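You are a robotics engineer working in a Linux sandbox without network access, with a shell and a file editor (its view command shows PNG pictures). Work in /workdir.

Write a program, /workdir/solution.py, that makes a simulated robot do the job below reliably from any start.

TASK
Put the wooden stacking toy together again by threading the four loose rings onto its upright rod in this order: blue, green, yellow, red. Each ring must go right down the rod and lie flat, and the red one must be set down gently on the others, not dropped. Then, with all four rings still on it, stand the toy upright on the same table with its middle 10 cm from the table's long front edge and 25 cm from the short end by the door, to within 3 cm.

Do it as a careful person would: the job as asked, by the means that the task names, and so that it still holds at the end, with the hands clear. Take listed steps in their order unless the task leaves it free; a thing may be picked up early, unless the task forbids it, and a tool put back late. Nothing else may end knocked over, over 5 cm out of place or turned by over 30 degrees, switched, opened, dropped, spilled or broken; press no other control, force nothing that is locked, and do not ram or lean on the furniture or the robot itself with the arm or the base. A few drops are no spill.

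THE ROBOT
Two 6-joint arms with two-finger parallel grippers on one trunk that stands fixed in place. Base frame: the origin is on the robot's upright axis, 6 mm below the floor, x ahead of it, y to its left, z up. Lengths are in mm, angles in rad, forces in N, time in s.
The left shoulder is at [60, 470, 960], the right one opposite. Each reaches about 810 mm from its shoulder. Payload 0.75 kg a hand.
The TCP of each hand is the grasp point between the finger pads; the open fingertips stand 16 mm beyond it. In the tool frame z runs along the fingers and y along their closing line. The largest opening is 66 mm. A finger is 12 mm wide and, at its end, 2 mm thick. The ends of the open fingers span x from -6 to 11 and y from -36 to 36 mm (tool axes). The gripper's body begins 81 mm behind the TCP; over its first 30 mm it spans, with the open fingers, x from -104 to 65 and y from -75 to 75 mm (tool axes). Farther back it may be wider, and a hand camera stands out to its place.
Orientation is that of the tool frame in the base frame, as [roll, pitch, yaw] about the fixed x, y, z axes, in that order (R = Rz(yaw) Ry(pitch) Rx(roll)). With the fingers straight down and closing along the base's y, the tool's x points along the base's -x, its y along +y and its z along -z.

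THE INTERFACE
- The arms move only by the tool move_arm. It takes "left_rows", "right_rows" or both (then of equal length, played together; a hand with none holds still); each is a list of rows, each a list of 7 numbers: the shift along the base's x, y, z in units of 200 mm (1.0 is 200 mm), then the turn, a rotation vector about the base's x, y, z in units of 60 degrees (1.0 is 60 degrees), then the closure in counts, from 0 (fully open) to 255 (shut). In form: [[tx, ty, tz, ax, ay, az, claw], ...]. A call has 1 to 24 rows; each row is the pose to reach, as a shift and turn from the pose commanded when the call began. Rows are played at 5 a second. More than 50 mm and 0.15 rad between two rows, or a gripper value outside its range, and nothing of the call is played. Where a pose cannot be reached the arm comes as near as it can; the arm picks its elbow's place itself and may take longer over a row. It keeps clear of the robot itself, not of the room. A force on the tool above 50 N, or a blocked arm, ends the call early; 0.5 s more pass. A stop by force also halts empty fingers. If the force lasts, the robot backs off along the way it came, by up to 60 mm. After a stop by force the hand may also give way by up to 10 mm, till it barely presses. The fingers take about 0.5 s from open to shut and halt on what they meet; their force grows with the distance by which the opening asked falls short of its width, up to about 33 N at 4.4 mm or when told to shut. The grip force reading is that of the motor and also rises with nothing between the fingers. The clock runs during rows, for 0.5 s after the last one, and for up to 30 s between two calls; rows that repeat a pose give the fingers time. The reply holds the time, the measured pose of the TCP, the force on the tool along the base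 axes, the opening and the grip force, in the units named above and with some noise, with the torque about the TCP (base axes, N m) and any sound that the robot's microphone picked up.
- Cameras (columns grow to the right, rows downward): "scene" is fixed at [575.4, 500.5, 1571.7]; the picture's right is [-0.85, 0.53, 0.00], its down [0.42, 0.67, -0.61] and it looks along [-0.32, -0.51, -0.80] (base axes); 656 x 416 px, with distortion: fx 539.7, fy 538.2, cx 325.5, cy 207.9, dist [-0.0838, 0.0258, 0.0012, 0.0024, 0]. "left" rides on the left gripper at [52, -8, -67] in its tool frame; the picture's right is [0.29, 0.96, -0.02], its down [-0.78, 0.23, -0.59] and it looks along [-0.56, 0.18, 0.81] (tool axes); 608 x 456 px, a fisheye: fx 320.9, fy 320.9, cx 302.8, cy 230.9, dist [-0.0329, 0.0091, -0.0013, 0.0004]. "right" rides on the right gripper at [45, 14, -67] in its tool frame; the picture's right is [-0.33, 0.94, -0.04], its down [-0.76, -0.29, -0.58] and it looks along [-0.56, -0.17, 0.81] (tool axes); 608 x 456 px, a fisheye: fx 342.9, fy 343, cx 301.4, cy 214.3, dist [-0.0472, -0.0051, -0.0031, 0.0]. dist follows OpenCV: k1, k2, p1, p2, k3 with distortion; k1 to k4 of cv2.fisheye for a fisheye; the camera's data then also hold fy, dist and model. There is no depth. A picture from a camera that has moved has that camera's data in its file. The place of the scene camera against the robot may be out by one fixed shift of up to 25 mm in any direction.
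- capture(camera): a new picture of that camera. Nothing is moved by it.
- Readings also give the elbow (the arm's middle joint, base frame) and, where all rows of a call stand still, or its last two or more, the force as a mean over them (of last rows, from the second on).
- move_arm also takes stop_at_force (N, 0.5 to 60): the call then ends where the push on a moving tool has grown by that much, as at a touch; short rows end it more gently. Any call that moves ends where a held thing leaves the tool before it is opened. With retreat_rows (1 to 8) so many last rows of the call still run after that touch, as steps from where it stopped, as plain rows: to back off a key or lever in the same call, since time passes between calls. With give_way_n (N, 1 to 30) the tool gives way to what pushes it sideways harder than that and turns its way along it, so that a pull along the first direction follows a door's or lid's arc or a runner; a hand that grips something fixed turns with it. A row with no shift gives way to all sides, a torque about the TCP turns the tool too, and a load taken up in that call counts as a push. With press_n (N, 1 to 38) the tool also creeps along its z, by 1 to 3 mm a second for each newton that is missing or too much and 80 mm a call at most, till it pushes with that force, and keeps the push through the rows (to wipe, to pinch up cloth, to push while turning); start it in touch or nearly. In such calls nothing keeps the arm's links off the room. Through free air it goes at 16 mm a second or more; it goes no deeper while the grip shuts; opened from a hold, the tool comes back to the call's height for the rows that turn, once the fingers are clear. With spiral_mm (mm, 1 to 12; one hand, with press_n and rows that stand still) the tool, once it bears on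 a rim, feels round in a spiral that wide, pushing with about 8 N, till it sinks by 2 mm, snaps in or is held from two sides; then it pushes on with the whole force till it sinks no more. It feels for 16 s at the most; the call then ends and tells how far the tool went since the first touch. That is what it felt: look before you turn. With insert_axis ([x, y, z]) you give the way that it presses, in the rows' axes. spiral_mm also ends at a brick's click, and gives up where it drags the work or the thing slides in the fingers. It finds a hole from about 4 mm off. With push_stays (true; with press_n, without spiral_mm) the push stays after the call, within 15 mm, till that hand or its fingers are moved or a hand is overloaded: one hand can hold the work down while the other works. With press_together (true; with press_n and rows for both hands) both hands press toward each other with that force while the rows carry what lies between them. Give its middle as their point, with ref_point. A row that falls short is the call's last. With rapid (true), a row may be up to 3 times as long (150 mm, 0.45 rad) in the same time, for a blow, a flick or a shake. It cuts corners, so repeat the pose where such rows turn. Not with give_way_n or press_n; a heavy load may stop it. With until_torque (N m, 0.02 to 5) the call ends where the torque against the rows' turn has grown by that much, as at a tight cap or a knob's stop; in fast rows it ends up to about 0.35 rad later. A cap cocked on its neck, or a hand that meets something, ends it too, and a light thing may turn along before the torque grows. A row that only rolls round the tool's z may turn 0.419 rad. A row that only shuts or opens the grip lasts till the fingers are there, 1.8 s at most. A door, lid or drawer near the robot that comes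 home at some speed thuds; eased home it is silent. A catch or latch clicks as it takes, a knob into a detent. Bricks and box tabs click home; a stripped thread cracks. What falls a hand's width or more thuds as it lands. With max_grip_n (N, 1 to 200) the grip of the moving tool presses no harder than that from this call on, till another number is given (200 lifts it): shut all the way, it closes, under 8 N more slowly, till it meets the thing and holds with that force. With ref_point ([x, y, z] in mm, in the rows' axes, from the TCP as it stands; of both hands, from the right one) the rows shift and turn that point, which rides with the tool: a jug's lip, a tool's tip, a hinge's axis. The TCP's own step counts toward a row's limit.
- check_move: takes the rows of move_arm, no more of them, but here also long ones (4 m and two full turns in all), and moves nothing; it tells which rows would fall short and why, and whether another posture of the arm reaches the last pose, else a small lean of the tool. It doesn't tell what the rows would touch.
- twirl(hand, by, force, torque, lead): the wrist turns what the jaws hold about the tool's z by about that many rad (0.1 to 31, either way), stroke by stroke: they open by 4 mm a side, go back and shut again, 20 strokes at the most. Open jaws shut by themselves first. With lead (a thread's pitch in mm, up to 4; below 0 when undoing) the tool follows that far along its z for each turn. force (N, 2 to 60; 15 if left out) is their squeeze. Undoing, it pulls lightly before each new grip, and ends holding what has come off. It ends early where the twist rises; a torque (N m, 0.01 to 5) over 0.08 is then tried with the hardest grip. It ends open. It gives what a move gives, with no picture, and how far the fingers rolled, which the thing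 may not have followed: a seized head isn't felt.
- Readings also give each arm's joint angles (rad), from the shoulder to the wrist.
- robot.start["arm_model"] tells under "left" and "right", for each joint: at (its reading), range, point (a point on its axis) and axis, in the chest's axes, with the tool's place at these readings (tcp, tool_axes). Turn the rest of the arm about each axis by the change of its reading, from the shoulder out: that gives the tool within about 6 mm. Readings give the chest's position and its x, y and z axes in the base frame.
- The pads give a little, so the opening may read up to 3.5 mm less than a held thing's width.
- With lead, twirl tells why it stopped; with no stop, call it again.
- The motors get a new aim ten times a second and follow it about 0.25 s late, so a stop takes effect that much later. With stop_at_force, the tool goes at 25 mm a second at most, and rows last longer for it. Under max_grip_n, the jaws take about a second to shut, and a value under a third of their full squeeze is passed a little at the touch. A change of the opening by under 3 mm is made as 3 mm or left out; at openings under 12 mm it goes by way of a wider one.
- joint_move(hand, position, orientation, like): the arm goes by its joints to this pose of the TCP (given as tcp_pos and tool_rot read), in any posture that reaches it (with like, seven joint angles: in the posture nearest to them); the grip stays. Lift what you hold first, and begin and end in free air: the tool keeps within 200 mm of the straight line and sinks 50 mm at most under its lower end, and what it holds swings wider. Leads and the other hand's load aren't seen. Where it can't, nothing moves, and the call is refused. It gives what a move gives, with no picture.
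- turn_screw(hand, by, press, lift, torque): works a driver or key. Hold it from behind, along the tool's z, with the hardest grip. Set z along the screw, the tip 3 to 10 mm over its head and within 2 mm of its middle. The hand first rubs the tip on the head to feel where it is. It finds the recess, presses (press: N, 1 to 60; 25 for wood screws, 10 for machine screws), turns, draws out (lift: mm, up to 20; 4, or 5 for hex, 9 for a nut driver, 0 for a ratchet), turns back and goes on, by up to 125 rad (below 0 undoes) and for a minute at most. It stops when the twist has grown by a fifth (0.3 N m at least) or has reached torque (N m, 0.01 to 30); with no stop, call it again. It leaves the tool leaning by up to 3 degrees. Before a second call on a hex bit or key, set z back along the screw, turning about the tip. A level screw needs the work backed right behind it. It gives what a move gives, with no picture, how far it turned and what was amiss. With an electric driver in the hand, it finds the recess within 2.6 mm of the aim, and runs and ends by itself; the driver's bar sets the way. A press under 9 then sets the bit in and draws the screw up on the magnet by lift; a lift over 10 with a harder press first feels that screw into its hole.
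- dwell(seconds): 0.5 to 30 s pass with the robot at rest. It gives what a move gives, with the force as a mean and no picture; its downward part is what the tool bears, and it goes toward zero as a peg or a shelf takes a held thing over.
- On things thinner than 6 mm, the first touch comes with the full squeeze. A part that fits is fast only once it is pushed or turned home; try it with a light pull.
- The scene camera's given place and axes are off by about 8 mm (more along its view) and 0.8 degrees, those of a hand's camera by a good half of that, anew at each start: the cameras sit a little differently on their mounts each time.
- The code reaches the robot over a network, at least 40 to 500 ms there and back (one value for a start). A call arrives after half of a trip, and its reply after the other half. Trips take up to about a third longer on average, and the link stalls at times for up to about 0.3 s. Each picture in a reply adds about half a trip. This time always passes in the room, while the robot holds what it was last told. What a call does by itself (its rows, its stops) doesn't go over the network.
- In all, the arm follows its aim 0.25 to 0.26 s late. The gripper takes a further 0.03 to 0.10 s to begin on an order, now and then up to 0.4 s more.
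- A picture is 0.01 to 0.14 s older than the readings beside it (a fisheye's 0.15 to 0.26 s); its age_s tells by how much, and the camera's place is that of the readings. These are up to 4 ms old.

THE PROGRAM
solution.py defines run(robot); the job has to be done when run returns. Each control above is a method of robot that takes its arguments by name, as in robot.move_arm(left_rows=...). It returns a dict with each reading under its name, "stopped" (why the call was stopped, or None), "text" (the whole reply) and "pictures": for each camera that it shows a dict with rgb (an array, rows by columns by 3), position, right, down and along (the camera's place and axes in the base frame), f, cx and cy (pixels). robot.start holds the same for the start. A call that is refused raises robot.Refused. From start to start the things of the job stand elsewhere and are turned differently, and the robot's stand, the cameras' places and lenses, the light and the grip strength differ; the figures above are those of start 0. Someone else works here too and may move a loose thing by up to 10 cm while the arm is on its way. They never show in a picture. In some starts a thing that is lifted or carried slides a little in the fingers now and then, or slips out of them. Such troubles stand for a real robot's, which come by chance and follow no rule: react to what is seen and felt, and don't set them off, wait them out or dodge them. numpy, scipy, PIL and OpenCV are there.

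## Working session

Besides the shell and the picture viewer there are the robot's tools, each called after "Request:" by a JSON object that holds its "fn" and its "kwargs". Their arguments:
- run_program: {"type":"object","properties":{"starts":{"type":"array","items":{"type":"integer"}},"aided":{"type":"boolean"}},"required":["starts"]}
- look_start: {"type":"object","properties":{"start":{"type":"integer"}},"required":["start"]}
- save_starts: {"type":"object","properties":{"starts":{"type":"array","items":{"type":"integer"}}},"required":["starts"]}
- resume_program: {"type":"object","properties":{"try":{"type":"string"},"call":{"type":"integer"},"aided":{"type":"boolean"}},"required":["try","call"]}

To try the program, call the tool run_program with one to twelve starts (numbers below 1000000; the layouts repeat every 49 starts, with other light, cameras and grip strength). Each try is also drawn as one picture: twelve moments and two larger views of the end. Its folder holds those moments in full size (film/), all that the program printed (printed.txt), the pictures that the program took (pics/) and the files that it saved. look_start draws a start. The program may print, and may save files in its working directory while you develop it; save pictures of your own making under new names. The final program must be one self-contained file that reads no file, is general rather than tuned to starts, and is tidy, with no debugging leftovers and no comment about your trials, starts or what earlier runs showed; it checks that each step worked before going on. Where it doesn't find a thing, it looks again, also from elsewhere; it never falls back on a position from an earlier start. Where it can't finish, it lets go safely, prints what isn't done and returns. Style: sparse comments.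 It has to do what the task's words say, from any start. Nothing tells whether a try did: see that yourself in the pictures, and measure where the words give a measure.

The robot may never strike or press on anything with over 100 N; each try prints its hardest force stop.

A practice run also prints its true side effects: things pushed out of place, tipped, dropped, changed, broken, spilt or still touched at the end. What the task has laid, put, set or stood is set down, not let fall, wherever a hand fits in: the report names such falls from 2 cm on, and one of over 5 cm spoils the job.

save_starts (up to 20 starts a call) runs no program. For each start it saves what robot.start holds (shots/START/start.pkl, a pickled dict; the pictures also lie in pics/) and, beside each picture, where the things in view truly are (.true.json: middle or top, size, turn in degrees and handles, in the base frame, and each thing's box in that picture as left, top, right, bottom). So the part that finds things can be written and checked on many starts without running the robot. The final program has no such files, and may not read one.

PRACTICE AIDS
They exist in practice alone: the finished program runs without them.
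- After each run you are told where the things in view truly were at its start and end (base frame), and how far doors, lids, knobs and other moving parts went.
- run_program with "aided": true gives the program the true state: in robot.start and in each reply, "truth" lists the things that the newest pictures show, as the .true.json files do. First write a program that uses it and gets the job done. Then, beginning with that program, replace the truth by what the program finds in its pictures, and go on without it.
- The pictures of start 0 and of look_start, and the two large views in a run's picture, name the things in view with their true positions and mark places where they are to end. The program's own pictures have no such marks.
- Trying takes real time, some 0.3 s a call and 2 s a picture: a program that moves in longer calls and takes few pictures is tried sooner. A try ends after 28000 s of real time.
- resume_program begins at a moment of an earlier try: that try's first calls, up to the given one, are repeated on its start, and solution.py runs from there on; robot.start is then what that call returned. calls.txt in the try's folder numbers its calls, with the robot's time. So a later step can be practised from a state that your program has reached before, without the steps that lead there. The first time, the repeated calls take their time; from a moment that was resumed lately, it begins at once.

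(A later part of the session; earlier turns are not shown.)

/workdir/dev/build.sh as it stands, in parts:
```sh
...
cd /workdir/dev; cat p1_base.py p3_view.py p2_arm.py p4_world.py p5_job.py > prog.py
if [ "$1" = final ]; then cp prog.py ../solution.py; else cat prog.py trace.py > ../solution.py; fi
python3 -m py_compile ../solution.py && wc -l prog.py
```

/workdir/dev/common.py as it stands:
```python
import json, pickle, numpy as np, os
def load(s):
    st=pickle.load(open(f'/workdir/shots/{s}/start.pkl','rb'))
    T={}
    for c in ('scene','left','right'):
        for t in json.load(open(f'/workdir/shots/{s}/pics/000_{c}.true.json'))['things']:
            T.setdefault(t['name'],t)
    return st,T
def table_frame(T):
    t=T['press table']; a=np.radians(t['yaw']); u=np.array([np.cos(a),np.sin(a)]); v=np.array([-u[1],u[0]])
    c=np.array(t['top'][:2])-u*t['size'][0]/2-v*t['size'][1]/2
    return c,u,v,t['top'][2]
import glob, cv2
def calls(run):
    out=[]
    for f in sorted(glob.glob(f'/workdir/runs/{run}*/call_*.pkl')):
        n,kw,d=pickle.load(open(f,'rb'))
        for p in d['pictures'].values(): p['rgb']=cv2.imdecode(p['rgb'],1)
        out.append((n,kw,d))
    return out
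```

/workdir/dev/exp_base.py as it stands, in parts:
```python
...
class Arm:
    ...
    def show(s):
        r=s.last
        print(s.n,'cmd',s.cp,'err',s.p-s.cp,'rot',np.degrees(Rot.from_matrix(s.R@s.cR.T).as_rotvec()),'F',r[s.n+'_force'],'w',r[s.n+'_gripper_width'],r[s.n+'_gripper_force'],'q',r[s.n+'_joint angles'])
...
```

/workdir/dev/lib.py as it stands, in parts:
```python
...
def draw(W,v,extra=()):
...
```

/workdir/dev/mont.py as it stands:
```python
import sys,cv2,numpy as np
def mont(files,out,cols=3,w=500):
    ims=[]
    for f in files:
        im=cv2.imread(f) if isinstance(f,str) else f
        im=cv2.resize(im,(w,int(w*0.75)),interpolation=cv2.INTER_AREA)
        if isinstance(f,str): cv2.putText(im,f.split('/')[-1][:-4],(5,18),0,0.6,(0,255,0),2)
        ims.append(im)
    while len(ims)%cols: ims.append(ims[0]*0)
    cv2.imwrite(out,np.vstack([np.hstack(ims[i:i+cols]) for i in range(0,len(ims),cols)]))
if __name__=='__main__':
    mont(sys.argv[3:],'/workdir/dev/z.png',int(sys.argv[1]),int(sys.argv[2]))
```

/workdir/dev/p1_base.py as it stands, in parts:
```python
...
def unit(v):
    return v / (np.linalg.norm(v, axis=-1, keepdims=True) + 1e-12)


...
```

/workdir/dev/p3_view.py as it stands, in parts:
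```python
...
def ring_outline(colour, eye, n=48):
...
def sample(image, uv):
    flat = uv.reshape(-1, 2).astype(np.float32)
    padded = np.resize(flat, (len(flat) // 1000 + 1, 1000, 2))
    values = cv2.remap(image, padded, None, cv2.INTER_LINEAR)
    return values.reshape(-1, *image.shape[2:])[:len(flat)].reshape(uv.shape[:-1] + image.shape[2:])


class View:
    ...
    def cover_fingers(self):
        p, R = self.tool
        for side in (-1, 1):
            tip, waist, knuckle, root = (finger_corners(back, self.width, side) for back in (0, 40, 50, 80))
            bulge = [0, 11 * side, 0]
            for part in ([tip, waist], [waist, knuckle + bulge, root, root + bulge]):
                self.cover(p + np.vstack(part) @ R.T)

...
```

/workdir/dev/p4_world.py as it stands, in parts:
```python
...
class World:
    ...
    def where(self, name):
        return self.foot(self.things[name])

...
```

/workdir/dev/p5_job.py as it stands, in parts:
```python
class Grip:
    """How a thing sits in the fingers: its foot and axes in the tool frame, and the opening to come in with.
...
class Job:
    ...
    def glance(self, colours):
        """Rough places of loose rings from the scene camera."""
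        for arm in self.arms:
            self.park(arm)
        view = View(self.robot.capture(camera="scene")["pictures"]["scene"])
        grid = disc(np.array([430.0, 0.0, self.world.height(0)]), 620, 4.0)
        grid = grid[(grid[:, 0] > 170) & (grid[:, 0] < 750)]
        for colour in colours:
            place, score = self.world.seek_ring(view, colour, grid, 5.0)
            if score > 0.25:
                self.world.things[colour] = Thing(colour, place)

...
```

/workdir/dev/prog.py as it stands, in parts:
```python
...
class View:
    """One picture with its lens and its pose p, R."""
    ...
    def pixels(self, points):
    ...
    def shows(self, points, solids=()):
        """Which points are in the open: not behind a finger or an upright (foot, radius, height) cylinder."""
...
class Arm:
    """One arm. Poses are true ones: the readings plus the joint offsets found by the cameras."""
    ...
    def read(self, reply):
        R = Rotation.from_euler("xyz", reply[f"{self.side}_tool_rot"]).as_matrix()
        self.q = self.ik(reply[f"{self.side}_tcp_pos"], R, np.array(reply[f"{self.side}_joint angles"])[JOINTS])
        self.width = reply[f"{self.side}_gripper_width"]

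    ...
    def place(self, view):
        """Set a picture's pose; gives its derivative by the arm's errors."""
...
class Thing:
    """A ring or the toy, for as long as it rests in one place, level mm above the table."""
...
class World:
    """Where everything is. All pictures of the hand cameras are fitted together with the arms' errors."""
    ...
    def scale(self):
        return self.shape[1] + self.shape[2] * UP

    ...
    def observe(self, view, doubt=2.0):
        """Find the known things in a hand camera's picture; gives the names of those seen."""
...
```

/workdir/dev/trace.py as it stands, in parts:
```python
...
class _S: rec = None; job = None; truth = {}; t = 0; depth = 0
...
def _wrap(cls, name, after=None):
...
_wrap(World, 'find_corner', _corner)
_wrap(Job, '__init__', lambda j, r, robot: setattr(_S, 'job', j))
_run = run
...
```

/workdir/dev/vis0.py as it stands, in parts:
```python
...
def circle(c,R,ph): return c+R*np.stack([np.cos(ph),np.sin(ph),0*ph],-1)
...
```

Request:
{"fn": "run_program", "kwargs": {"starts": [0,8,9], "aided": true}}

```text
start 0: the program ran to its end; ended at 869 s after 425 calls; force stops 0; side effects: none; picture: runs/009_start0/film.png
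truly, at the start (base frame, mm): blue ring middle [384.0, 110.0, 747.0], turned 131.0 degrees; stacking rings middle [311.0, 217.0, 802.0], turned 127.0 degrees; green ring middle [448.0, 28.0, 747.0], turned 131.0 degrees; yellow ring middle [536.0, -61.0, 747.0], turned 153.0 degrees; red ring middle [491.0, 146.0, 747.0], turned -38.0 degrees; press table top [1004.0, -162.0, 737.0], turned -49.0 degrees; heat press platen middle [715.0, 306.0, 1002.0], turned to 49.9 degrees (shut 0.0, open 50.0)
truly, at the end (base frame, mm): blue ring middle [553.0, 71.0, 747.0], turned 168.0 degrees; stacking rings middle [310.0, 216.0, 802.0], turned 128.0 degrees; green ring middle [448.0, 28.0, 747.0], turned 131.0 degrees; yellow ring middle [536.0, -61.0, 747.0], turned 153.0 degrees; red ring middle [491.0, 146.0, 747.0], turned -38.0 degrees; press table top [1004.0, -162.0, 737.0], turned -49.0 degrees
truly, parts that move: heat press platen turns from 0 (shut) to 50 (open) degrees: 49.9 at the start, 49.9 to 49.9 on the way, 49.9 at the end; heat press power switch turns from 0 (shut) to 48 (open) degrees: -0 at the start, -0 to -0 on the way, -0 at the end; dial turns from 0 (shut) to 355 (open) degrees: 0 at the start, 0 to 0 on the way, 0 at the end; mug press left jaw slides from 0 (shut) to 8 (open) mm: 0 at the start, 0 to 0 on the way, 0 at the end
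Trying again: the blue ring hangs askew.
Trying again: the rod was not seen.
Trying again: the blue ring hangs askew.
Trying again: the blue ring hangs askew.
Trying again: the blue ring hangs askew.
Trying again: the blue ring hangs askew.
Trying again: the blue ring hangs askew.
Trying again: the blue ring hangs askew.
Trying again: the blue ring hangs askew.
Trying again: the blue ring hangs askew.
Stopped: too many tries with the blue ring. Not done: thread the blue ring, thread the green ring, thread the yellow ring, thread the red ring, stand the toy at its place.

start 8: the program ran to its end; ended at 127 s after 71 calls; force stops 0; side effects: stacking rings blue was dropped, not set down; picture: runs/009_start8/film.png
truly, at the start (base frame, mm): blue ring middle [345.0, 118.0, 725.0], turned 133.0 degrees; stacking rings middle [287.0, 220.0, 780.0], turned 125.0 degrees; green ring middle [412.0, 39.0, 725.0], turned 133.0 degrees; yellow ring middle [498.0, -27.0, 725.0], turned 43.0 degrees; red ring middle [446.0, 160.0, 725.0], turned -7.0 degrees; press table top [973.0, -119.0, 714.0], turned -47.0 degrees; heat press platen middle [667.0, 331.0, 980.0], turned to 49.9 degrees (shut 0.0, open 50.0)
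truly, at the end (base frame, mm): blue ring middle [341.0, 272.0, 734.0], turned 136.0 degrees; stacking rings middle [287.0, 220.0, 780.0], turned 125.0 degrees; green ring middle [412.0, 39.0, 725.0], turned 133.0 degrees; yellow ring middle [498.0, -27.0, 725.0], turned 43.0 degrees; red ring middle [446.0, 160.0, 725.0], turned -7.0 degrees; press table top [973.0, -119.0, 714.0], turned -47.0 degrees; heat press platen middle [667.0, 331.0, 980.0], turned to 49.9 degrees (shut 0.0, open 50.0)
truly, parts that move: heat press platen turns from 0 (shut) to 50 (open) degrees: 49.9 at the start, 49.9 to 49.9 on the way, 49.9 at the end; heat press power switch turns from 0 (shut) to 48 (open) degrees: -0 at the start, -0 to -0 on the way, -0 at the end; dial turns from 0 (shut) to 355 (open) degrees: 0 at the start, 0 to 0 on the way, 0 at the end
Trying again: the blue ring hangs askew.
Stopped: the blue ring was not found. Not done: thread the blue ring, thread the green ring, thread the yellow ring, thread the red ring, stand the toy at its place.

start 9: the program ran to its end; ended at 1094 s after 633 calls; force stops 0; side effects: none; picture: runs/009_start9/film.png
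truly, at the start (base frame, mm): blue ring middle [363.0, -196.0, 776.0], turned 95.0 degrees; stacking rings middle [372.0, -45.0, 835.0], turned -97.0 degrees; green ring middle [367.0, -307.0, 776.0], turned 95.0 degrees; yellow ring middle [428.0, -427.0, 776.0], turned 135.0 degrees; red ring middle [479.0, -258.0, 776.0], turned 110.0 degrees; press table top [736.0, -818.0, 765.0], turned -85.0 degrees; heat press power switch middle [591.0, -418.0, 848.0], turned to -0.0 degrees (shut 0.0, open 48.0); taped coaster middle [428.0, -598.0, 767.0], turned 96.0 degrees
truly, at the end (base frame, mm): blue ring middle [434.0, -167.0, 776.0], turned 113.0 degrees; stacking rings middle [372.0, -45.0, 835.0], turned -97.0 degrees; green ring middle [367.0, -307.0, 776.0], turned 95.0 degrees; yellow ring middle [428.0, -427.0, 776.0], turned 135.0 degrees; red ring middle [479.0, -258.0, 776.0], turned 110.0 degrees; taped coaster middle [428.0, -598.0, 767.0], turned 96.0 degrees; heat press power switch middle [591.0, -418.0, 848.0], turned to -0.0 degrees (shut 0.0, open 48.0)
truly, parts that move: heat press power switch turns from 0 (shut) to 48 (open) degrees: -0 at the start, -0 to -0 on the way, -0 at the end; heat press platen turns from 0 (shut) to 50 (open) degrees: 49.9 at the start, 49.9 to 49.9 on the way, 49.9 at the end
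Trying again: the rod was not seen.
Trying again: the blue ring hangs askew.
Trying again: the rod was not seen.
Trying again: the rod was not seen.
Trying again: the blue ring hangs askew.
Trying again: the rod was not seen.
Trying again: the blue ring hangs askew.
Trying again: the rod was not seen.
Trying again: the rod was not seen.
Trying again: the blue ring hangs askew.
Stopped: too many tries with the blue ring. Not done: thread the blue ring, thread the green ring, thread the yellow ring, thread the red ring, stand the toy at its place.
```

```bash
cd /workdir/runs && head -110 009_start0/log.txt | cut -c1-260
```

```text
[  0     0] glance ('blue', 'green', 'yellow', 'red')
[  5     8] survey left [394. 104. 745.]
[ 15    28]  fingers True [ 54.1  -9.4 -74.5] [ 2.8 -1.8 -6.8]
[ 15    28]  see l b*1.00/0.91[-1.1  4.4] g*0.83/0.98[-2.6  4.5] r*0.94/0.83[-2.2  4.7] [738.1  99.    0. ]
[ 15    28]  see l b1.00/0.97[1.3 5.2] g1.00/0.97[0.7 5.5] y*0.45/0.83[1.  6.6] r1.00/0.92[0.2 6. ] [741.6  99.4  -0. ]
[ 15    28]  see l b1.00/0.98[6.1 4. ] g0.94/1.00[5.3 4.8] y0.91/0.84[4.9 6.5] r1.00/0.88[4.6 4.8] [740.   98.6   0. ]
[ 15    28]  see l b1.00/0.92[5.2 5.4] g0.91/0.93[4.8 6.8] y1.00/0.75[4.8 9.5] r1.00/0.91[3.2 6.9] [742.3  98.2   0. ]
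[ 15    28]  see l b1.00/0.97[6.  5.8] g1.00/0.94[5.8 7.5] r1.00/0.84[3.9 7.4] [742.9  98.2   0. ]
[ 15    28]  see l b1.00/0.89[5.7 5.7] g1.00/0.92[5.4 7.5] y1.00/0.66[ 5.5 10.4] r1.00/0.89[3.6 7.4] [741.5  98.2   0. ]
[ 15    28]  see l b1.00/0.95[6.2 6.2] g1.00/0.95[6.1 8.1] y0.47/0.83[ 6.3 11.1] r1.00/0.92[4.1 8. ] [741.4  98.2   0. ]
[ 15    28] find_toy left [394. 104. 745.]
[ 15    28]  confirm left toy
[ 17    35]   see l b0.95/0.85[6.8 5.2] g0.86/0.95[6.6 6.9] y1.00/0.70[6.8 9.7] r1.00/0.89[4.8 7. ] t*1.00/0.83[6.7 3.1] [739.6  98.3  -0.1]
[ 19    40]   see l b0.78/0.98[6.2 4.9] r1.00/0.89[3.8 6.5] t1.00/0.81[6.4 2.9] [741.5  97.9  -0.2]
[ 19    40] corner True [226.6 213.8 741.5] -49 goal [466.1  90.8 741.5] ['0.90/0.67', '0.86/0.60']
[ 19    40] stack blue
[ 19    40]  take left Grip(blue tilt 12 side 1 w 39.0)
[ 22    50]   open_to 52.0 -> 51.9
[ 23    51]   go l [368.   92.7 798.5] err [-0.5  0.2 -0.4] [-0.1  0.2  0.1] w 51.9
[ 24    51]   see l b0.91/0.86[7.8 5.8] g0.77/0.88[8.4 7.1] y0.88/0.62[9.6 9.2] r0.61/0.69[6.4 8.3] [736.5  99.   -0.2]
[ 25    55]   go l [369.6  93.6 793.5] err [ 2.5 -0.2  1.6] [-0.2 -0.5 -0.4] w 51.9
[ 26    56]   go l [369.6  93.6 793.5] err [-2.3  1.4 -2. ] [0.3 0.4 0.4] w 51.9
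[ 27    58]   go l [369.6  93.6 793.5] err [ 1.3 -2.6  3.3] [-0.3 -0.4  0. ] w 51.9
[ 28    58]   see l b0.92/0.93[7.8 6. ] g0.75/0.85[8.4 7.2] y1.00/0.67[9.8 9.2] r0.72/0.67[6.4 8.5] [736.8  99.1  -0.2]
[ 29    62]   go l [369.6  93.8 781.7] err [-0.9  0.1 -0.1] [-0.1 -0.1 -0.3] w 51.9
[ 30    64]   go l [369.6  93.8 761.7] err [-1.7  1.5 -1.8] [0.3 0.4 0. ] w 51.9
[ 31    65]   go l [369.6  93.8 761.7] err [0.  0.9 1.6] [0.1 0.1 0.6] w 51.9
[ 32    67]   open_to 0 -> 39.2
[ 33    70]   go l [369.6  93.8 803.7] err [ 0.5 -0.1 -0.5] [-0.2 -0.1  0.2] w 39.2
[ 33    70]  thread left
[ 33    70]   aim_at_rod left
[ 36    75]    held blue 0.64/0.56 shift [ 1.3 -1.3  1.6] turn [ 0.  -0.6 -0. ] tip 8.7 w 38.9 err [ 4.5  7.  -1. ] tilt 0 0.7 to rod [54.  51.  24.5]
[ 36    75]    see l y0.39/0.84[10.   8.9] t0.76/0.80[6.5 4.8] [736.8  99.1  -0.4]
[ 38    81]    go l [298.4 198.5 901.9] err [-0.4 -1.3 -0.5] [-0.3  0.2  0.2] w 38.9
[ 39    82]    go l [298.4 198.5 901.9] err [-0.4  0.8 -0.8] [0.2 0.1 0.1] w 38.9
[ 40    84]    go l [298.4 198.5 901.9] err [ 0.8 -0.7  1.1] [-0.3 -0.2  0.1] w 38.9
[ 41    84]    held blue 0.62/0.88 shift [ 0.9 -1.6  2. ] turn [ 0.3 -0.2 -0.1] tip 8.9 w 38.9 err [ 5.8  5.5 -0.5] tilt 0 0.4 to rod [ 2.  -2.   8.5]
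[ 41    84]    see l g0.39/0.80[8.7 6.9] y1.00/0.72[10.   8.8] [736.8  99.1  -0.4]
[ 44    89]    held blue None shift [ 0.9 -1.6  2. ] turn [ 0.3 -0.2 -0.1] tip 8.9 w 38.9 err [ 5.   6.7 -1.2] tilt 0 0.3 to rod [57.  76.  35.5]
[ 44    89]    see l t0.85/0.77[6.5 4.8] [736.7  99.1  -0.4]
[ 44    89]    EXC Trouble('the blue ring hangs askew')
[ 44    89] let_go
[ 45    92]  go l [353.4 276.9 929.2] err [-0.1 -0.2  0.4] [-0. -0. -0.] w 38.9
[ 45    92]  set_down left [561.1  80.6 741.5]
[ 45    92]  set_down left [570.9  69.3 741.5]
[ 45    92]  set_down left [580.8  57.9 741.5]
[ 45    92]  set_down left [590.6  46.6 741.5]
[ 45    92]  set_down left [600.5  35.3 741.5]
[ 45    92]  release left 50.9
[ 46    94]   open_to 50.9 -> 51.0
[ 47    96]   go l [353.3 277.1 975.1] err [ 0.9  1.5 -0. ] [ 0.1 -0.2  0.3] w 51.0
[ 47    96] find_ring blue
[ 47    96]  glance ['blue']
[ 49    99]  confirm left blue 2
[ 51   102]   see l b*0.98/0.98[5.5 6.4] r1.00/0.66[6.8 8.3] t0.74/0.87[7.6 5.5] [736.8  99.1  -0.4]
[ 53   107]   see l b0.97/1.00[5.9 6.3] g1.00/0.94[9. 7.] y0.59/0.76[10.2  9. ] r0.66/0.93[7.  8.3] t0.86/0.92[7.7 5.4] [736.3  99.2  -0.5]
[ 53   107] stack blue
[ 53   107]  take left Grip(blue tilt 12 side -1 w 39.5)
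[ 56   116]   open_to 52.5 -> 51.9
[ 57   118]   go l [403.8 330.3 793.3] err [-0.7 -0.3  0.5] [ 0.  -0.2 -0. ] w 51.9
[ 58   118]   see l b0.81/0.92[5.6 6. ] r0.88/0.71[7.1 8.2] [736.5  99.2  -0.4]
[ 59   122]   go l [403.6 330.  781.5] err [1.3 0.4 1.1] [-0.2 -0.3 -0. ] w 51.9
[ 60   124]   go l [403.6 330.  761.5] err [-0.8  0.5 -0.1] [-0.1  0.3  0.1] w 51.9
[ 61   126]   open_to 0 -> 39.8
[ 62   128]   go l [403.6 330.  803.5] err [ 0.3  0.5 -0. ] [ 0.   0.  -0.1] w 39.8
[ 62   128]  thread left
[ 62   128]   aim_at_rod left
[ 65   134]    held blue 0.64/0.83 shift [0.1 1.1 0.6] turn [-0.5 -0.6  0.1] tip 7.3 w 39.8 err [ 7.   4.5 -0.2] tilt 0 0.8 to rod [-51.  -51.   20.5]
[ 65   134]    see l y0.86/0.69[10.3  9.1] t0.83/0.78[7.3 5.3] [736.6  99.2  -0.5]
[ 67   140]    go l [339.9 242.6 900.3] err [ 0.4 -0.2 -0.2] [ 0.2  0.1 -0. ] w 39.8
[ 68   140]    held blue 0.64/0.80 shift [-0.1  0.8  0.7] turn [-1.1 -0.1  0.2] tip 6.9 w 39.8 err [ 5.8  4.6 -1.1] tilt 1 1.0 to rod [2.  0.  7.5]
[ 68   140]    see l y0.67/0.67[10.3  9. ] [736.6  99.2  -0.5]
[ 71   145]    held blue 0.66/0.83 shift [0.1 1.1 0.7] turn [ 0.1 -1.1 -0. ] tip 7.8 w 39.8 err [ 7.   3.9 -0.6] tilt 1 1.3 to rod [-76.  -56.   33.5]
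[ 71   145]    see l y0.98/0.71[10.1  9.3] t0.85/0.85[7.1 5.3] [736.5  99.2  -0.5]
[ 73   151]    go l [339.6 242.3 900.6] err [-0.3  0.3  0.4] [-0.2  0.   0.1] w 39.8
[ 74   151]    held blue 0.64/0.83 shift [-0.   0.8  0.7] turn [-1.3 -0.2  0.3] tip 6.8 w 39.8 err [ 6.   5.  -0.3] tilt 1 1.6 to rod [1.  0.  7.5]
[ 74   151]    see l y0.66/0.67[10.1  9.3] [736.5  99.2  -0.5]
[ 77   156]    held blue 0.64/0.78 shift [0.1 0.8 0.7] turn [-1.8  0.2  0.4] tip 6.6 w 39.8 err [ 6.6  4.7 -0. ] tilt 1 0.9 to rod [ -2.  -66.   22.5]
[ 77   156]    see l y0.58/0.65[9.9 9.2] r0.27/1.00[6.4 8.5] t0.69/0.70[7.  5.3] [736.5  99.2  -0.5]
[ 79   162]    go l [340.  243.4 899.4] err [ 0.7 -0.7  2.6] [-0.1 -0.3 -0. ] w 39.8
[ 80   163]    go l [340.  243.4 899.4] err [ 0.2 -0.6 -0.8] [-0.2 -0.2 -0.1] w 39.8
[ 81   163]    held blue 0.64/0.78 shift [-0.   0.8  0.7] turn [-1.3 -0.3  0.3] tip 6.8 w 39.8 err [ 6.2  4.4 -0.4] tilt 2 0.9 to rod [1.  0.  6.5]
[ 81   163]    see l y0.64/0.61[9.9 9.2] [736.5  99.2  -0.5]
[ 84   169]    held blue 0.66/0.88 shift [0.1 1.1 0.7] turn [ 0.1 -1.1 -0. ] tip 7.7 w 39.8 err [ 7.7  4.7 -0.7] tilt 1 1.7 to rod [-83.  -84.   58.5]
[ 84   169]    see l y0.78/0.62[10.   9.2] r0.48/0.94[6.5 8.5] t1.00/0.86[7.1 5.2] [736.4  99.2  -0.5]
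[ 86   175]    go l [339.7 242.1 900.4] err [ 0.4  0.2 -0.9] [0.  0.1 0.1] w 39.8
[ 87   175]    held blue 0.64/0.83 shift [0.  0.8 0.6] turn [-1.3 -0.2  0.3] tip 6.9 w 39.8 err [ 5.7  4.9 -0.6] tilt 1 1.6 to rod [2.  0.  6.5]
[ 87   175]    see l y0.62/0.78[10.   9.2] [736.4  99.2  -0.5]
[ 90   180]    held blue 0.64/0.80 shift [-0.   0.8  0.6] turn [-1.7  0.5  0.4] tip 6.5 w 39.8 err [ 6.6  5.2 -0.8] tilt 1 0.8 to rod [ 50.  -50.   39.5]
[ 90   180]    see l  [736.4  99.2  -0.5]
[ 92   184]    held blue 0.67/0.79 shift [0.3 1.3 0.5] turn [-0. -1.  0.] tip 7.5 w 39.8 err [ 7.9  5.  -0.6] tilt 2 2.2 to rod [-41.  -70.   99.5]
[ 92   184]    see l r0.86/0.89[6.5 8.5] t0.85/0.84[7.1 5.1] [736.5  99.2  -0.5]
[ 94   190]    go l [339.6 241.9 900.2] err [ 0.1  0.8 -0.1] [-0.1  0.2 -0.1] w 39.8
[ 95   190]    held blue 0.64/0.83 shift [0.  0.8 0.6] turn [-1.2 -0.3  0.3] tip 6.9 w 39.8 err [ 6.   5.2 -0.9] tilt 1 1.3 to rod [1.  0.  7.5]
[ 95   190]    see l y0.70/0.67[10.   9.3] [736.4  99.2  -0.5]
[ 98   195]    held blue 0.64/0.83 shift [0.3 1.2 0.6] turn [-0.4 -0.8  0.1] tip 7.4 w 39.8 err [7.  4.3 0.2] tilt 1 1.2 to rod [-51.  -54.   22.5]
[ 98   195]    see l y0.84/0.67[10.   9.3] t0.83/0.78[7.  5.2] [736.5  99.2  -0.5]
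[100   201]    go l [339.6 242.1 900.2] err [0.2 0.8 0.8] [ 0.2 -0.   0. ] w 39.8
[101   203]    go l [339.6 242.1 900.2] err [ 0.1  0.7 -0.8] [0.2 0.1 0. ] w 39.8
[102   204]    go l [339.6 242.1 900.2] err [-0.2  0.4 -1.1] [-0.   0.2  0.1] w 39.8
[103   204]    held blue 0.64/0.85 shift [-0.   0.7  0.8] turn [-1.1 -0.6  0.2] tip 7.1 w 39.8 err [ 6.   4.6 -0.9] tilt 1 0.8 to rod [1.  0.  6.5]
[103   204]    see l y0.69/0.70[10.   9.3] [736.5  99.2  -0.5]
[106   210]    held blue 0.64/0.83 shift [-0.   1.   0.9] turn [ 0.  -1.2 -0. ] tip 7.8 w 39.6 err [ 7.1  4.6 -0.7] tilt 1 1.1 to rod [-76.  -57.   32.5]
[106   210]    see l y1.00/0.70[9.9 9.3] t0.85/0.85[7.  5.1] [736.5  99.2  -0.5]
[108   216]    go l [339.5 242.2 900.6] err [-0.4 -0.2  0.4] [ 0.1  0.1 -0.1] w 39.6
[109   216]    held blue 0.66/0.81 shift [0.1 0.9 0.6] turn [-1.3 -0.1  0.3] tip 6.8 w 39.6 err [ 5.6  4.7 -0.9] tilt 1 1.8 to rod [1.  0.  8.5]
[109   216]    see l y0.62/0.80[9.9 9.2] [736.5  99.2  -0.5]
[112   221]    held blue 0.66/0.83 shift [0.1 0.9 0.5] turn [-1.5  0.2  0.3] tip 6.6 w 39.6 err [ 7.1  4.6 -0.6] tilt 1 0.7 to rod [ -3.  -66.   23.5]
[112   221]    see l y0.52/0.70[9.7 9.2] r0.31/1.00[6.2 8.5] t0.69/0.64[6.9 5.1] [736.5  99.2  -0.5]
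[114   226]    go l [339.7 243.1 899.4] err [ 0.1 -0.8 -0. ] [-0.1  0.3 -0.1] w 39.6
```

```bash
cd /workdir/runs && head -60 009_start8/log.txt | cut -c1-260
```

```text
[  0     0] glance ('blue', 'green', 'yellow', 'red')
[  6     8] survey left [366. 128. 745.]
[ 16    24]  fingers True [ 60.2 -14.  -64.6] [ 6.9 -2.2  5.7]
[ 16    24]  see l b*1.00/0.83[-8.3 10.6] g*0.78/1.00[-11.9  13. ] r*1.00/0.86[-9.   9.9] [716.3  97.4   0. ]
[ 16    24]  see l b1.00/0.98[-1.9 -7.3] g1.00/0.89[-5.3 -7.2] y!0.52/0.67 r1.00/0.88[-1.7 -9.6] [719.3  97.7  -0. ]
[ 16    24]  see l b1.00/0.80[-4.  -6.3] g1.00/0.83[-7.5 -5.9] r1.00/0.75[-4.5 -8.7] [717.2  96.8  -0. ]
[ 16    24]  see l b1.00/0.88[-4.7 -9.6] g0.88/0.98[-7.9 -8.9] r1.00/0.81[ -5.7 -11.6] [716.1  97.   -0. ]
[ 16    24]  see l b1.00/0.98[ -5.2 -10.4] g0.97/0.98[-8.7 -9.8] r1.00/0.86[ -6.2 -12.8] [718.2  97.1  -0.1]
[ 16    24]  see l b1.00/0.78[ -4.5 -10. ] g0.98/0.94[-7.6 -9.3] r1.00/0.88[ -5.5 -12.1] [718.2  97.1  -0.1]
[ 16    24]  see l b1.00/0.95[-4.7 -9.9] g1.00/0.89[-7.8 -9.3] y!0.53/0.65 r1.00/0.88[ -5.6 -12.1] [718.1  97.   -0.1]
[ 16    24] find_toy left [366. 128. 745.]
[ 16    24]  confirm left toy
[ 18    30]   see l b0.95/0.74[ -3.4 -10. ] g0.86/0.75[-6.2 -9.6] r1.00/0.80[ -4.2 -11.9] t!1.00/0.68 [716.2  97.3  -0. ]
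[ 20    34]   see l b0.95/0.85[ -3. -10.] g0.41/0.88[-5.6 -9.6] r1.00/0.81[ -3.5 -11.9] t!1.00/0.68 [715.6  97.3  -0. ]
[ 22    38]   see l b0.92/0.93[ -2.8 -10. ] g0.66/1.00[-5.3 -9.7] r1.00/0.58[ -3.3 -11.9] t*1.00/0.72[  0.5 -10.2] [716.8  97.4   0. ]
[ 24    44]   see l b1.00/0.80[ -3.2 -10.3] g1.00/0.88[ -5.9 -10.1] r0.83/0.89[ -3.8 -12.5] t1.00/0.78[ 0.1 -9.7] [718.7  97.2   0.1]
[ 24    44] corner True [178.6 200.1 718.7] -48 goal [420.2  81.2 718.7] ['0.89/0.59', '0.86/0.53']
[ 24    44] stack blue
[ 24    44]  take left Grip(blue tilt 12 side 1 w 38.7)
[ 27    54]   open_to 51.7 -> 52.0
[ 28    56]   go l [317.9  87.7 775.6] err [-0.3  1.4 -0.3] [-0.3 -0.1 -0.2] w 52.0
[ 29    57]   go l [317.9  87.7 775.6] err [ 0.5  0.8 -1.3] [ 0.1  0.1 -0.2] w 52.0
[ 30    58]   go l [317.9  87.7 775.6] err [-0.3 -0.7  2.6] [ 0.1 -0.2 -0.1] w 52.0
[ 31    58]   see l b0.94/0.80[ -3.6 -11.1] g0.73/0.74[ -6.2 -11.7] r1.00/0.69[ -3.5 -13.5] [715.   97.9   0.3]
[ 32    60]   go l [317.5  86.9 771.9] err [-1.3  1.4 -0.5] [0.1 0.1 0.5] w 52.0
[ 33    61]   go l [317.5  86.9 771.9] err [ 0.8 -1.5  0.7] [-0.3 -0.1  0.5] w 52.0
[ 34    62]   go l [317.5  86.9 771.9] err [ 0.  -1.4  0.4] [-0.3  0.   0.2] w 52.0
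[ 35    62]   see l b0.92/0.78[ -4.  -11.6] g0.73/0.68[ -6.8 -12.4] r1.00/0.69[ -3.8 -14.3] [715.3  98.    0.2]
[ 36    65]   go l [317.1  86.3 760.2] err [-0.1  1.  -0.4] [0.1 0.2 0.1] w 52.0
[ 37    67]   go l [317.1  86.3 740.2] err [-0.4  2.  -1. ] [0.5 0.4 0. ] w 52.0
[ 38    68]   go l [317.1  86.3 740.2] err [0.7 1.4 0.8] [0.4 0.1 0. ] w 52.0
[ 39    69]   open_to 0 -> 39.0
[ 40    72]   go l [317.1  86.3 782.2] err [-1.5 -0.1 -0.7] [-0.1  0.  -0.3] w 39.0
[ 40    72]  thread left
[ 40    72]   aim_at_rod left
[ 43    76]    held blue None shift [0. 0. 0.] turn [0. 0. 0.] tip 6.8 w 39.0 err [ 0.3 -9.4  0.6] tilt 1 0.3 to rod [55.  47.  22.5]
[ 43    76]    see l  [715.3  98.    0.2]
[ 43    76]    EXC Trouble('the blue ring hangs askew')
[ 43    76] let_go
[ 44    78]  go l [319.7 236.3 893.4] err [-0.2  0.1  0.4] [ 0.  0. -0.] w 39.0
[ 44    78]  release left 51.0
[ 45    79]    !! move_arm None ['heard: thud']
[ 45    79]   open_to 51.0 -> 51.0
[ 46    81]   go l [320.8 236.4 939.4] err [-0.1  0.2  2.3] [-0.2 -0.1  0.2] w 51.0
[ 46    81] find_ring blue
[ 46    81]  glance ['blue']
[ 48    84]  confirm left blue 2
[ 50    86]   see l r1.00/0.59[ -3.5 -14.6] t0.79/0.84[ -0.2 -10.2] [714.8  98.1   0.2]
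[ 52    89]   see l g1.00/0.70[ -6.3 -12.2] r0.69/0.86[ -3.5 -14.1] t0.83/0.63[-0.1 -9.6] [714.6  98.    0.4]
[ 52    89]  glance ['blue']
[ 54    93]  confirm left blue 3
[ 56    95]   see l  [714.6  98.    0.4]
[ 58    98]   see l r0.58/0.86[ -3.3 -14.1] t0.85/0.57[ 0.1 -9.5] [714.4  98.    0.5]
[ 60   103]   see l b!0.95/0.56 g1.00/0.84[ -5.7 -12.2] r1.00/0.70[ -3.  -13.9] t0.90/0.74[ 0.2 -9.6] [714.2  98.    0.4]
[ 60   103]  glance ['blue']
[ 62   107]  confirm left blue 4
[ 64   110]   see l r1.00/0.58[ -2.9 -13.9] t0.83/0.85[ 0.3 -9.7] [714.   98.    0.4]
[ 66   113]   see l g1.00/0.58[ -5.5 -12. ] r0.58/0.86[ -2.8 -13.7] t0.85/0.61[ 0.5 -9.5] [714.   97.9   0.5]
[ 68   118]   see l g1.00/0.83[ -5.4 -12.1] r1.00/0.70[ -2.8 -13.7] t0.90/0.63[ 0.5 -9.6] [714.1  97.9   0.6]
[ 70   124]   see l b!0.80/0.59 g0.27/1.00[ -5.6 -11.6] r1.00/0.88[ -3.  -13.3] t0.81/0.72[ 0.4 -9.4] [713.8  97.9   0.6]
```

```bash
cd /workdir/dev && python3 - <<'E'
s=open('trace.py').read()
s=s.replace("_wrap(Job, '__init__'","""_observe = World.observe
def _obs(W, view, *a, **k):
    A = view.arm
    _pk.dump(dict(shape=W.shape, stacked=W.stacked, things={n: (t.xy, t.level) for n, t in W.things.items()}, side=A.side, errors=A.errors, at=A.camera_at,
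                  grip=A.grip and vars(A.grip), q=view.q, width=view.width), open(f'snap_{view.n:03d}.pkl', 'wb'))
    _S.truth = view.truth
    return _observe(W, view, *a, **k)
World.observe = _obs
_wrap(Arm, 'capture', lambda a, v: (setattr(v, 'n', _S.rec.n - 1), setattr(v, 'truth', _S.truth)))
_wrap(Job, '__init__'""")
open('trace.py','w').write(s)
E
cat > replay.py <<'E'
# replay.py RUN : run the current prog+trace against recorded calls (only valid while the call sequence is the same)
import sys,os,glob,pickle,cv2,time
run=sys.argv[1]; F=sorted(glob.glob(f'/workdir/runs/{run}/call_*.pkl'))[:int(sys.argv[2])]
def get(f):
    n,kw,d=pickle.load(open(f,'rb'))
    for p in d['pictures'].values(): p['rgb']=cv2.imdecode(p['rgb'],1)
    return n,kw,d
class Rb:
    class Refused(Exception): pass
    start=get(F[0])[2]; i=0
    def __getattr__(s,name):
        def g(**kw):
            s.i+=1; n,_,d=get(F[s.i]); assert n==name,(s.i,n,name); return d
        return g
src=open('prog.py').read()+open('trace.py').read()
os.makedirs('/tmp/rp',exist_ok=True); os.chdir('/tmp/rp'); os.system('rm -f /tmp/rp/*.pkl'); time.sleep=lambda t:0; R=run
exec(src); run(Rb()); os.system(f'cp /tmp/rp/snap_*.pkl /workdir/runs/{R}/')
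E
for r in 009_start0 009_start8 009_start9; do python3 replay.py $r 120 | tail -1; done
cat >> lib.py <<'E'
exec(open('/workdir/dev/p5_job.py').read())
def getcall(run,i):
    n,kw,d=pickle.load(open(f'/workdir/runs/{run}/call_{i:03d}.pkl','rb'))
    for p in d['pictures'].values(): p['rgb']=cv2.imdecode(p['rgb'],1)
    return d
def snaps(run): return sorted(int(f[-7:-4]) for f in glob.glob(f'/workdir/runs/{run}/snap_*.pkl'))
_st={}
def snap(run,i):
    if run not in _st:
        class Rb: start=getcall(run,0)
        _st.clear(); _st[run]=[Arm(Rb,'left'),Arm(Rb,'right')]
    arms=_st[run]; s=pickle.load(open(f'/workdir/runs/{run}/snap_{i:03d}.pkl','rb')); d=getcall(run,i)
    W=World(arms); W.shape=s['shape']; W.stacked=s['stacked']; W.things={n:Thing(n,*t) for n,t in s['things'].items()}
    A=arms[s['side']=='right']; A.errors[:]=s['errors']; A.camera_at=s['at']; A.grip=None
    if s['grip']: A.grip=Grip.__new__(Grip); A.grip.__dict__.update(s['grip'])
    v=View(d['pictures'][A.side]); v.arm,v.q,v.width,v.i=A,s['q'],s['width'],f'{run[9:]}:{i}'; A.place(v)
    v.truth={t['name'].replace('stacking rings','toy').replace(' ring',''):t for t in d.get('truth') or []}
    return W,v
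E
cat > show.py <<'E'
# show.py run:i,i run:i ... draws every fit tried in these snapshots
from lib import *
ims=[]; fits=[]
_fit=View.fit
def fit(v,outline,foot,axes,scale,*a,**k):
    m=_fit(v,outline,foot,axes,scale,*a,**k); P=m.foot+outline((v.p-m.foot)@m.axes/scale)[0]*scale@m.axes.T
    fits.append((m,P[v.shows(P)],m.foot+m.local*scale@m.axes.T,a[1] or 'toy')); return m
View.fit=fit
for a in sys.argv[1:]:
    run,I=a.split(':')
    for i in I.split(','):
        W,v=snap(run,int(i)); fits.clear(); seen=W.observe(v); v.marks={}; im=draw(W,v)
        for m,P,G,n in fits:
            for Q,c in ((P,(0,0,255)),(G,(0,170,0) if m.usable else (0,200,255))):
                for u in v.pixels(Q): cv2.circle(im,tuple(np.round(u*2+.5).astype(int).tolist()),3,c,-1)
        print(v.i,seen,[f'{n[0]}{m.seen:.2f}/{m.matched:.2f}' for m,_,_,n in fits]); ims.append(im)
mont(ims,'z.png',*((2,900) if len(ims)<=4 else (3,640) if len(ims)<=9 else (4,490)))
E
python3 show.py 009_start0:36,41,44,68 009_start8:35,43,58; grep -n "held" ../runs/009_start9/log.txt | head -5 | cut -c1-200
```

```text
Stopped: the blue ring was not found. Not done: thread the blue ring, thread the green ring, thread the yellow ring, thread the red ring, stand the toy at its place.

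0:36 {'toy', 'blue'} ['b0.64/0.56', 'b0.62/0.55', 'g0.11/1.00', 'g0.11/1.00', 'y0.39/0.84', 'y0.39/0.84', 'r0.03/0.00', 't0.76/0.80', 't0.76/0.80']
0:41 {'yellow', 'blue'} ['b0.62/0.88', 'b0.64/0.83', 'g0.39/0.80', 'g0.39/0.80', 'y1.00/0.72', 'y1.00/0.72', 't0.18/1.00', 't0.18/1.00']
0:44 {'toy'} ['b0.64/0.54', 'b0.64/0.27', 'y0.16/1.00', 'y0.16/1.00', 't0.85/0.77', 't0.85/0.77']
0:68 {'blue'} ['b0.64/0.80', 'b0.64/0.22', 'y0.67/0.67', 'y0.67/0.67', 'r0.12/1.00', 'r0.12/1.00', 't0.10/0.86', 't0.06/0.50']
8:35 {'blue'} ['b0.92/0.78', 'b0.92/0.78', 'g0.73/0.68', 'g0.73/0.68', 'y0.66/0.05', 'y0.70/0.24', 'r1.00/0.69', 'r1.00/0.69']
8:43 set() ['b0.67/0.26', 'b0.69/0.18', 'g0.22/1.00', 'g0.22/1.00', 'y0.20/0.92', 'r0.16/0.60', 't0.78/0.50', 't0.78/0.50']
8:58 {'red'} ['b0.75/0.42', 'g1.00/0.55', 'g1.00/0.55', 'y0.66/0.21', 'r0.58/0.86', 'r0.59/0.29', 't0.85/0.57', 't0.85/0.57']
27:[ 31    59]    held blue 0.50/0.75 shift [ 0.9 -0.3  0.3] turn [-0.2 -0.2  0. ] tip 8.0 w 43.8 err [-1.6  0.6 -0.7] tilt 0 0.3 to rod [-59.   46.   22.5]
29:[ 33    62]    held blue 0.50/0.75 shift [ 0.8 -0.3  0.4] turn [-0.2 -0.3  0. ] tip 8.1 w 43.7 err [-1.6  0.7 -0.6] tilt 1 0.5 to rod [-85.   46.   33.5]
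34:[ 38    70]    held blue 0.48/0.81 shift [ 1.  -0.5  0.4] turn [-0.2 -0.2  0. ] tip 8.1 w 43.7 err [-1.3  0.5 -1.2] tilt 1 0.4 to rod [0.  0.  7.5]
36:[ 41    74]    held blue 0.50/0.81 shift [ 0.9 -0.4  0.3] turn [-0.2 -0.2  0. ] tip 8.0 w 43.7 err [-1.4  0.9 -0.7] tilt 0 0.1 to rod [-14.   67.   24.5]
38:[ 43    77]    held blue 0.48/0.77 shift [ 0.9 -0.3  0.3] turn [-0.2 -0.3  0. ] tip 8.0 w 43.7 err [-0.9 -0.2 -0.8] tilt 0 0.6 to rod [-96.   74.   59.5]
```

View /workdir/dev/z.png

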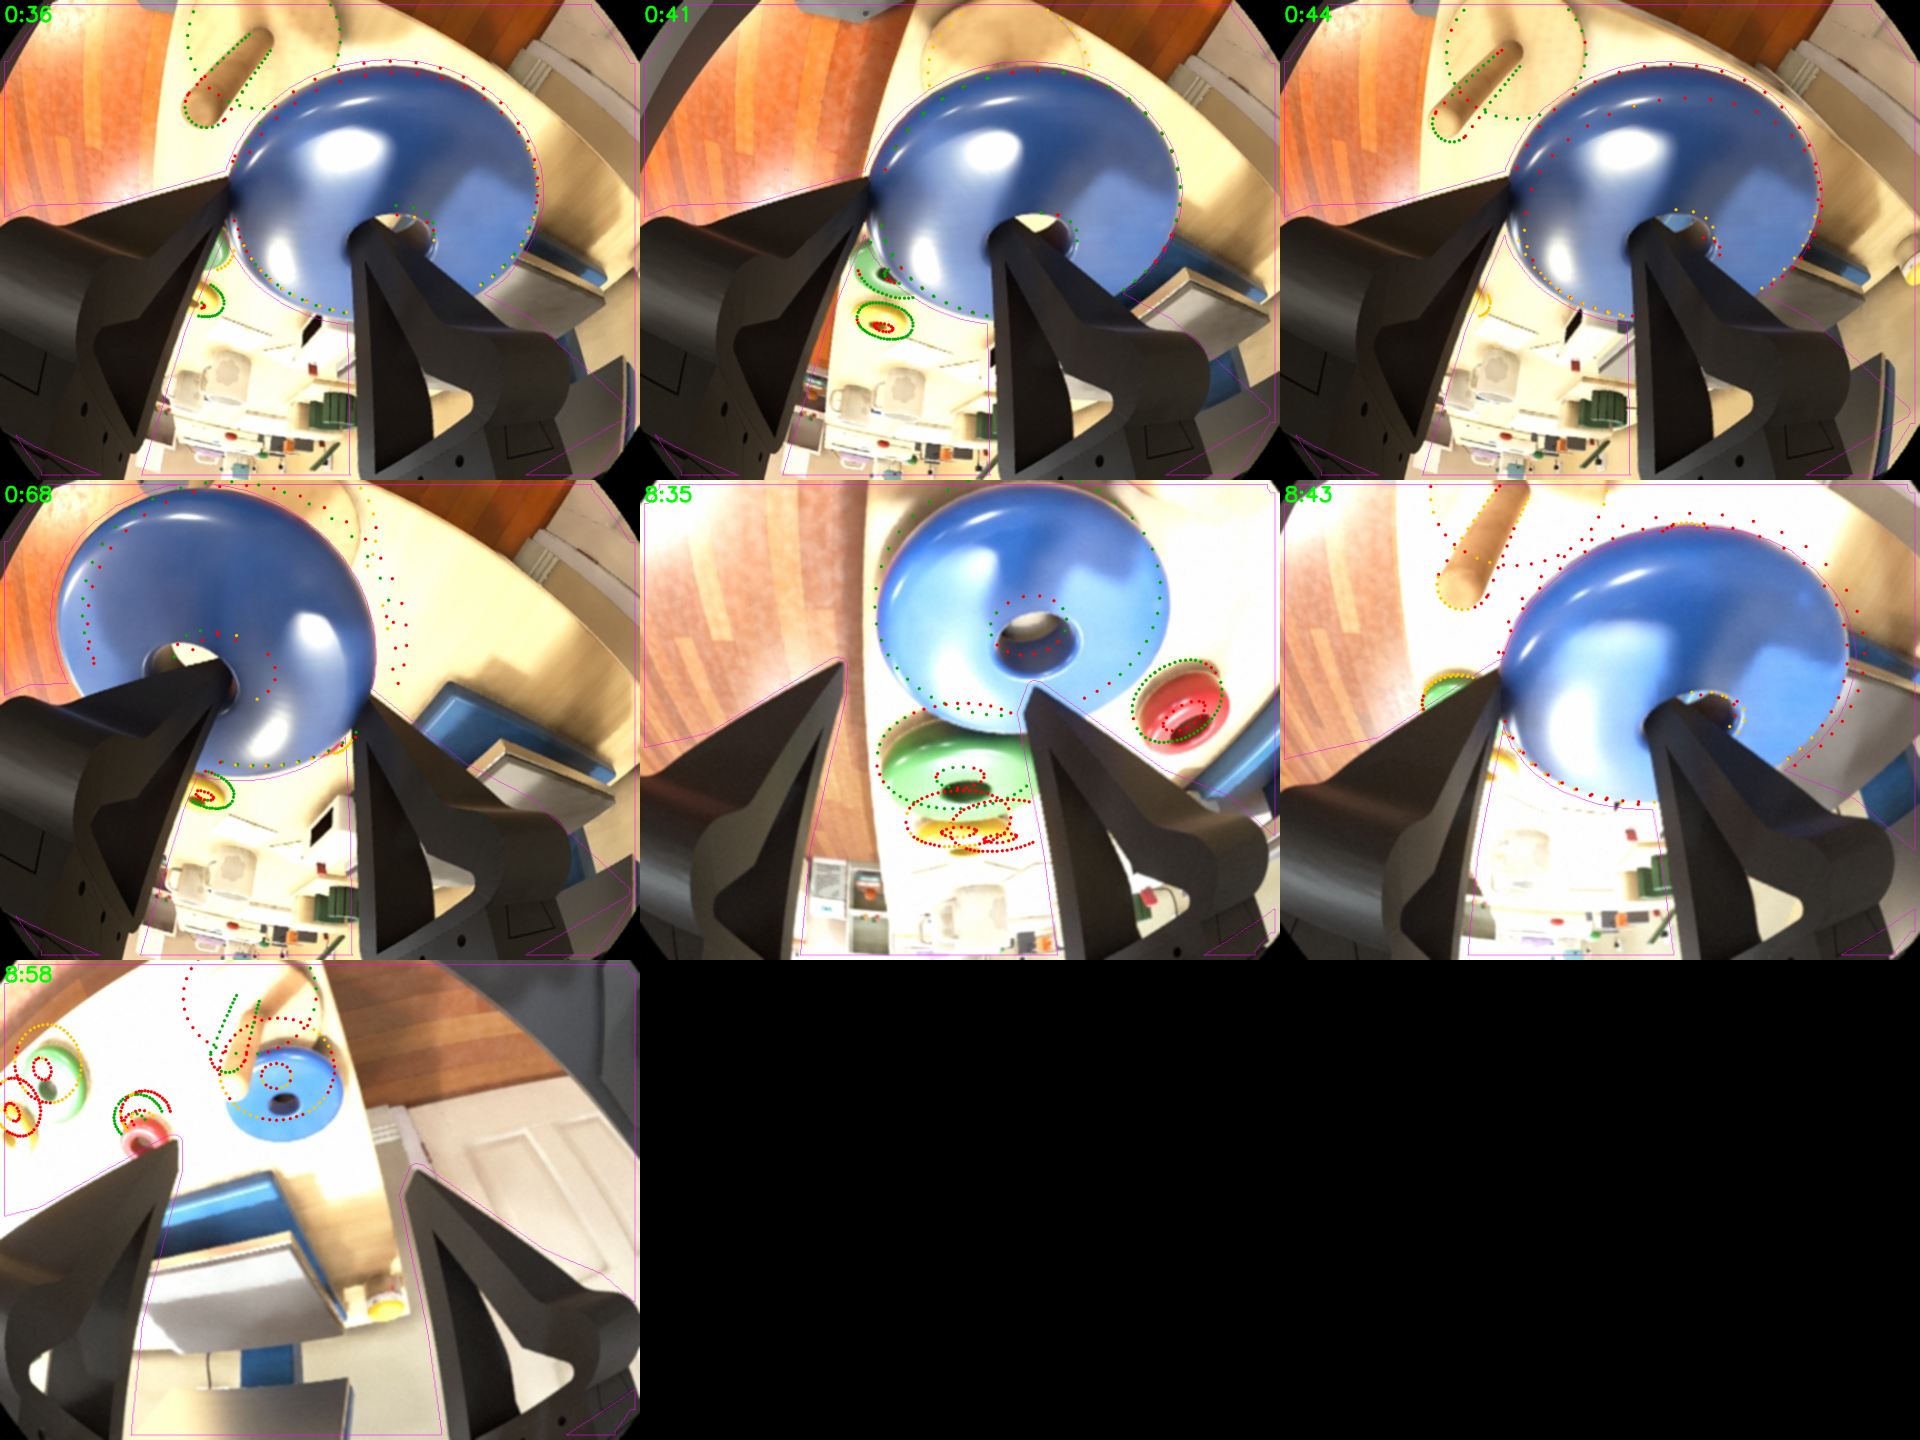

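```bash
cd /workdir/dev && python3 - <<'E'
s=open('show.py').read()
s=s.replace("fits.append((m,P[v.shows(P)],m.foot+m.local*scale@m.axes.T,","fits.append((m,v.pixels(P[v.shows(P)]),v.pixels(m.foot+m.local*scale@m.axes.T),").replace("for u in v.pixels(Q):","for u in Q:")
open('show.py','w').write(s)
E
cat > t7.py <<'E'
from lib import *
ims=[]
for run,i in (('009_start0',36),('009_start0',28),('009_start8',43),('009_start9',31)):
    W,v=snap(run,i); v.cover_fingers(); g=v.arm.grip; p,R=v.tool
    foot,ax=(p+R@g.foot,R@g.axes) if g else (W.where('blue'),np.eye(3))
    L,N=ring_outline('blue',(v.p-foot)@ax/W.scale,360); P=foot+L*W.scale@ax.T; N=N@ax.T
    st=np.arange(-20,20,0.25); rays=unit(P-v.p)
    strip=sample(v.rgb,v.pixels(v.p+500*(rays[:,None]+N[:,None]*st[:,None]/v.f[0])))
    im=cv2.resize(strip.transpose(1,0,2)[...,::-1].astype(np.uint8),None,fx=3.5,fy=1.5).copy(); im[120,::6]=(0,0,255); ims.append(im)
cv2.imwrite('z.png',np.vstack(ims))
E
python3 t7.py
```

```text
(no output)
```

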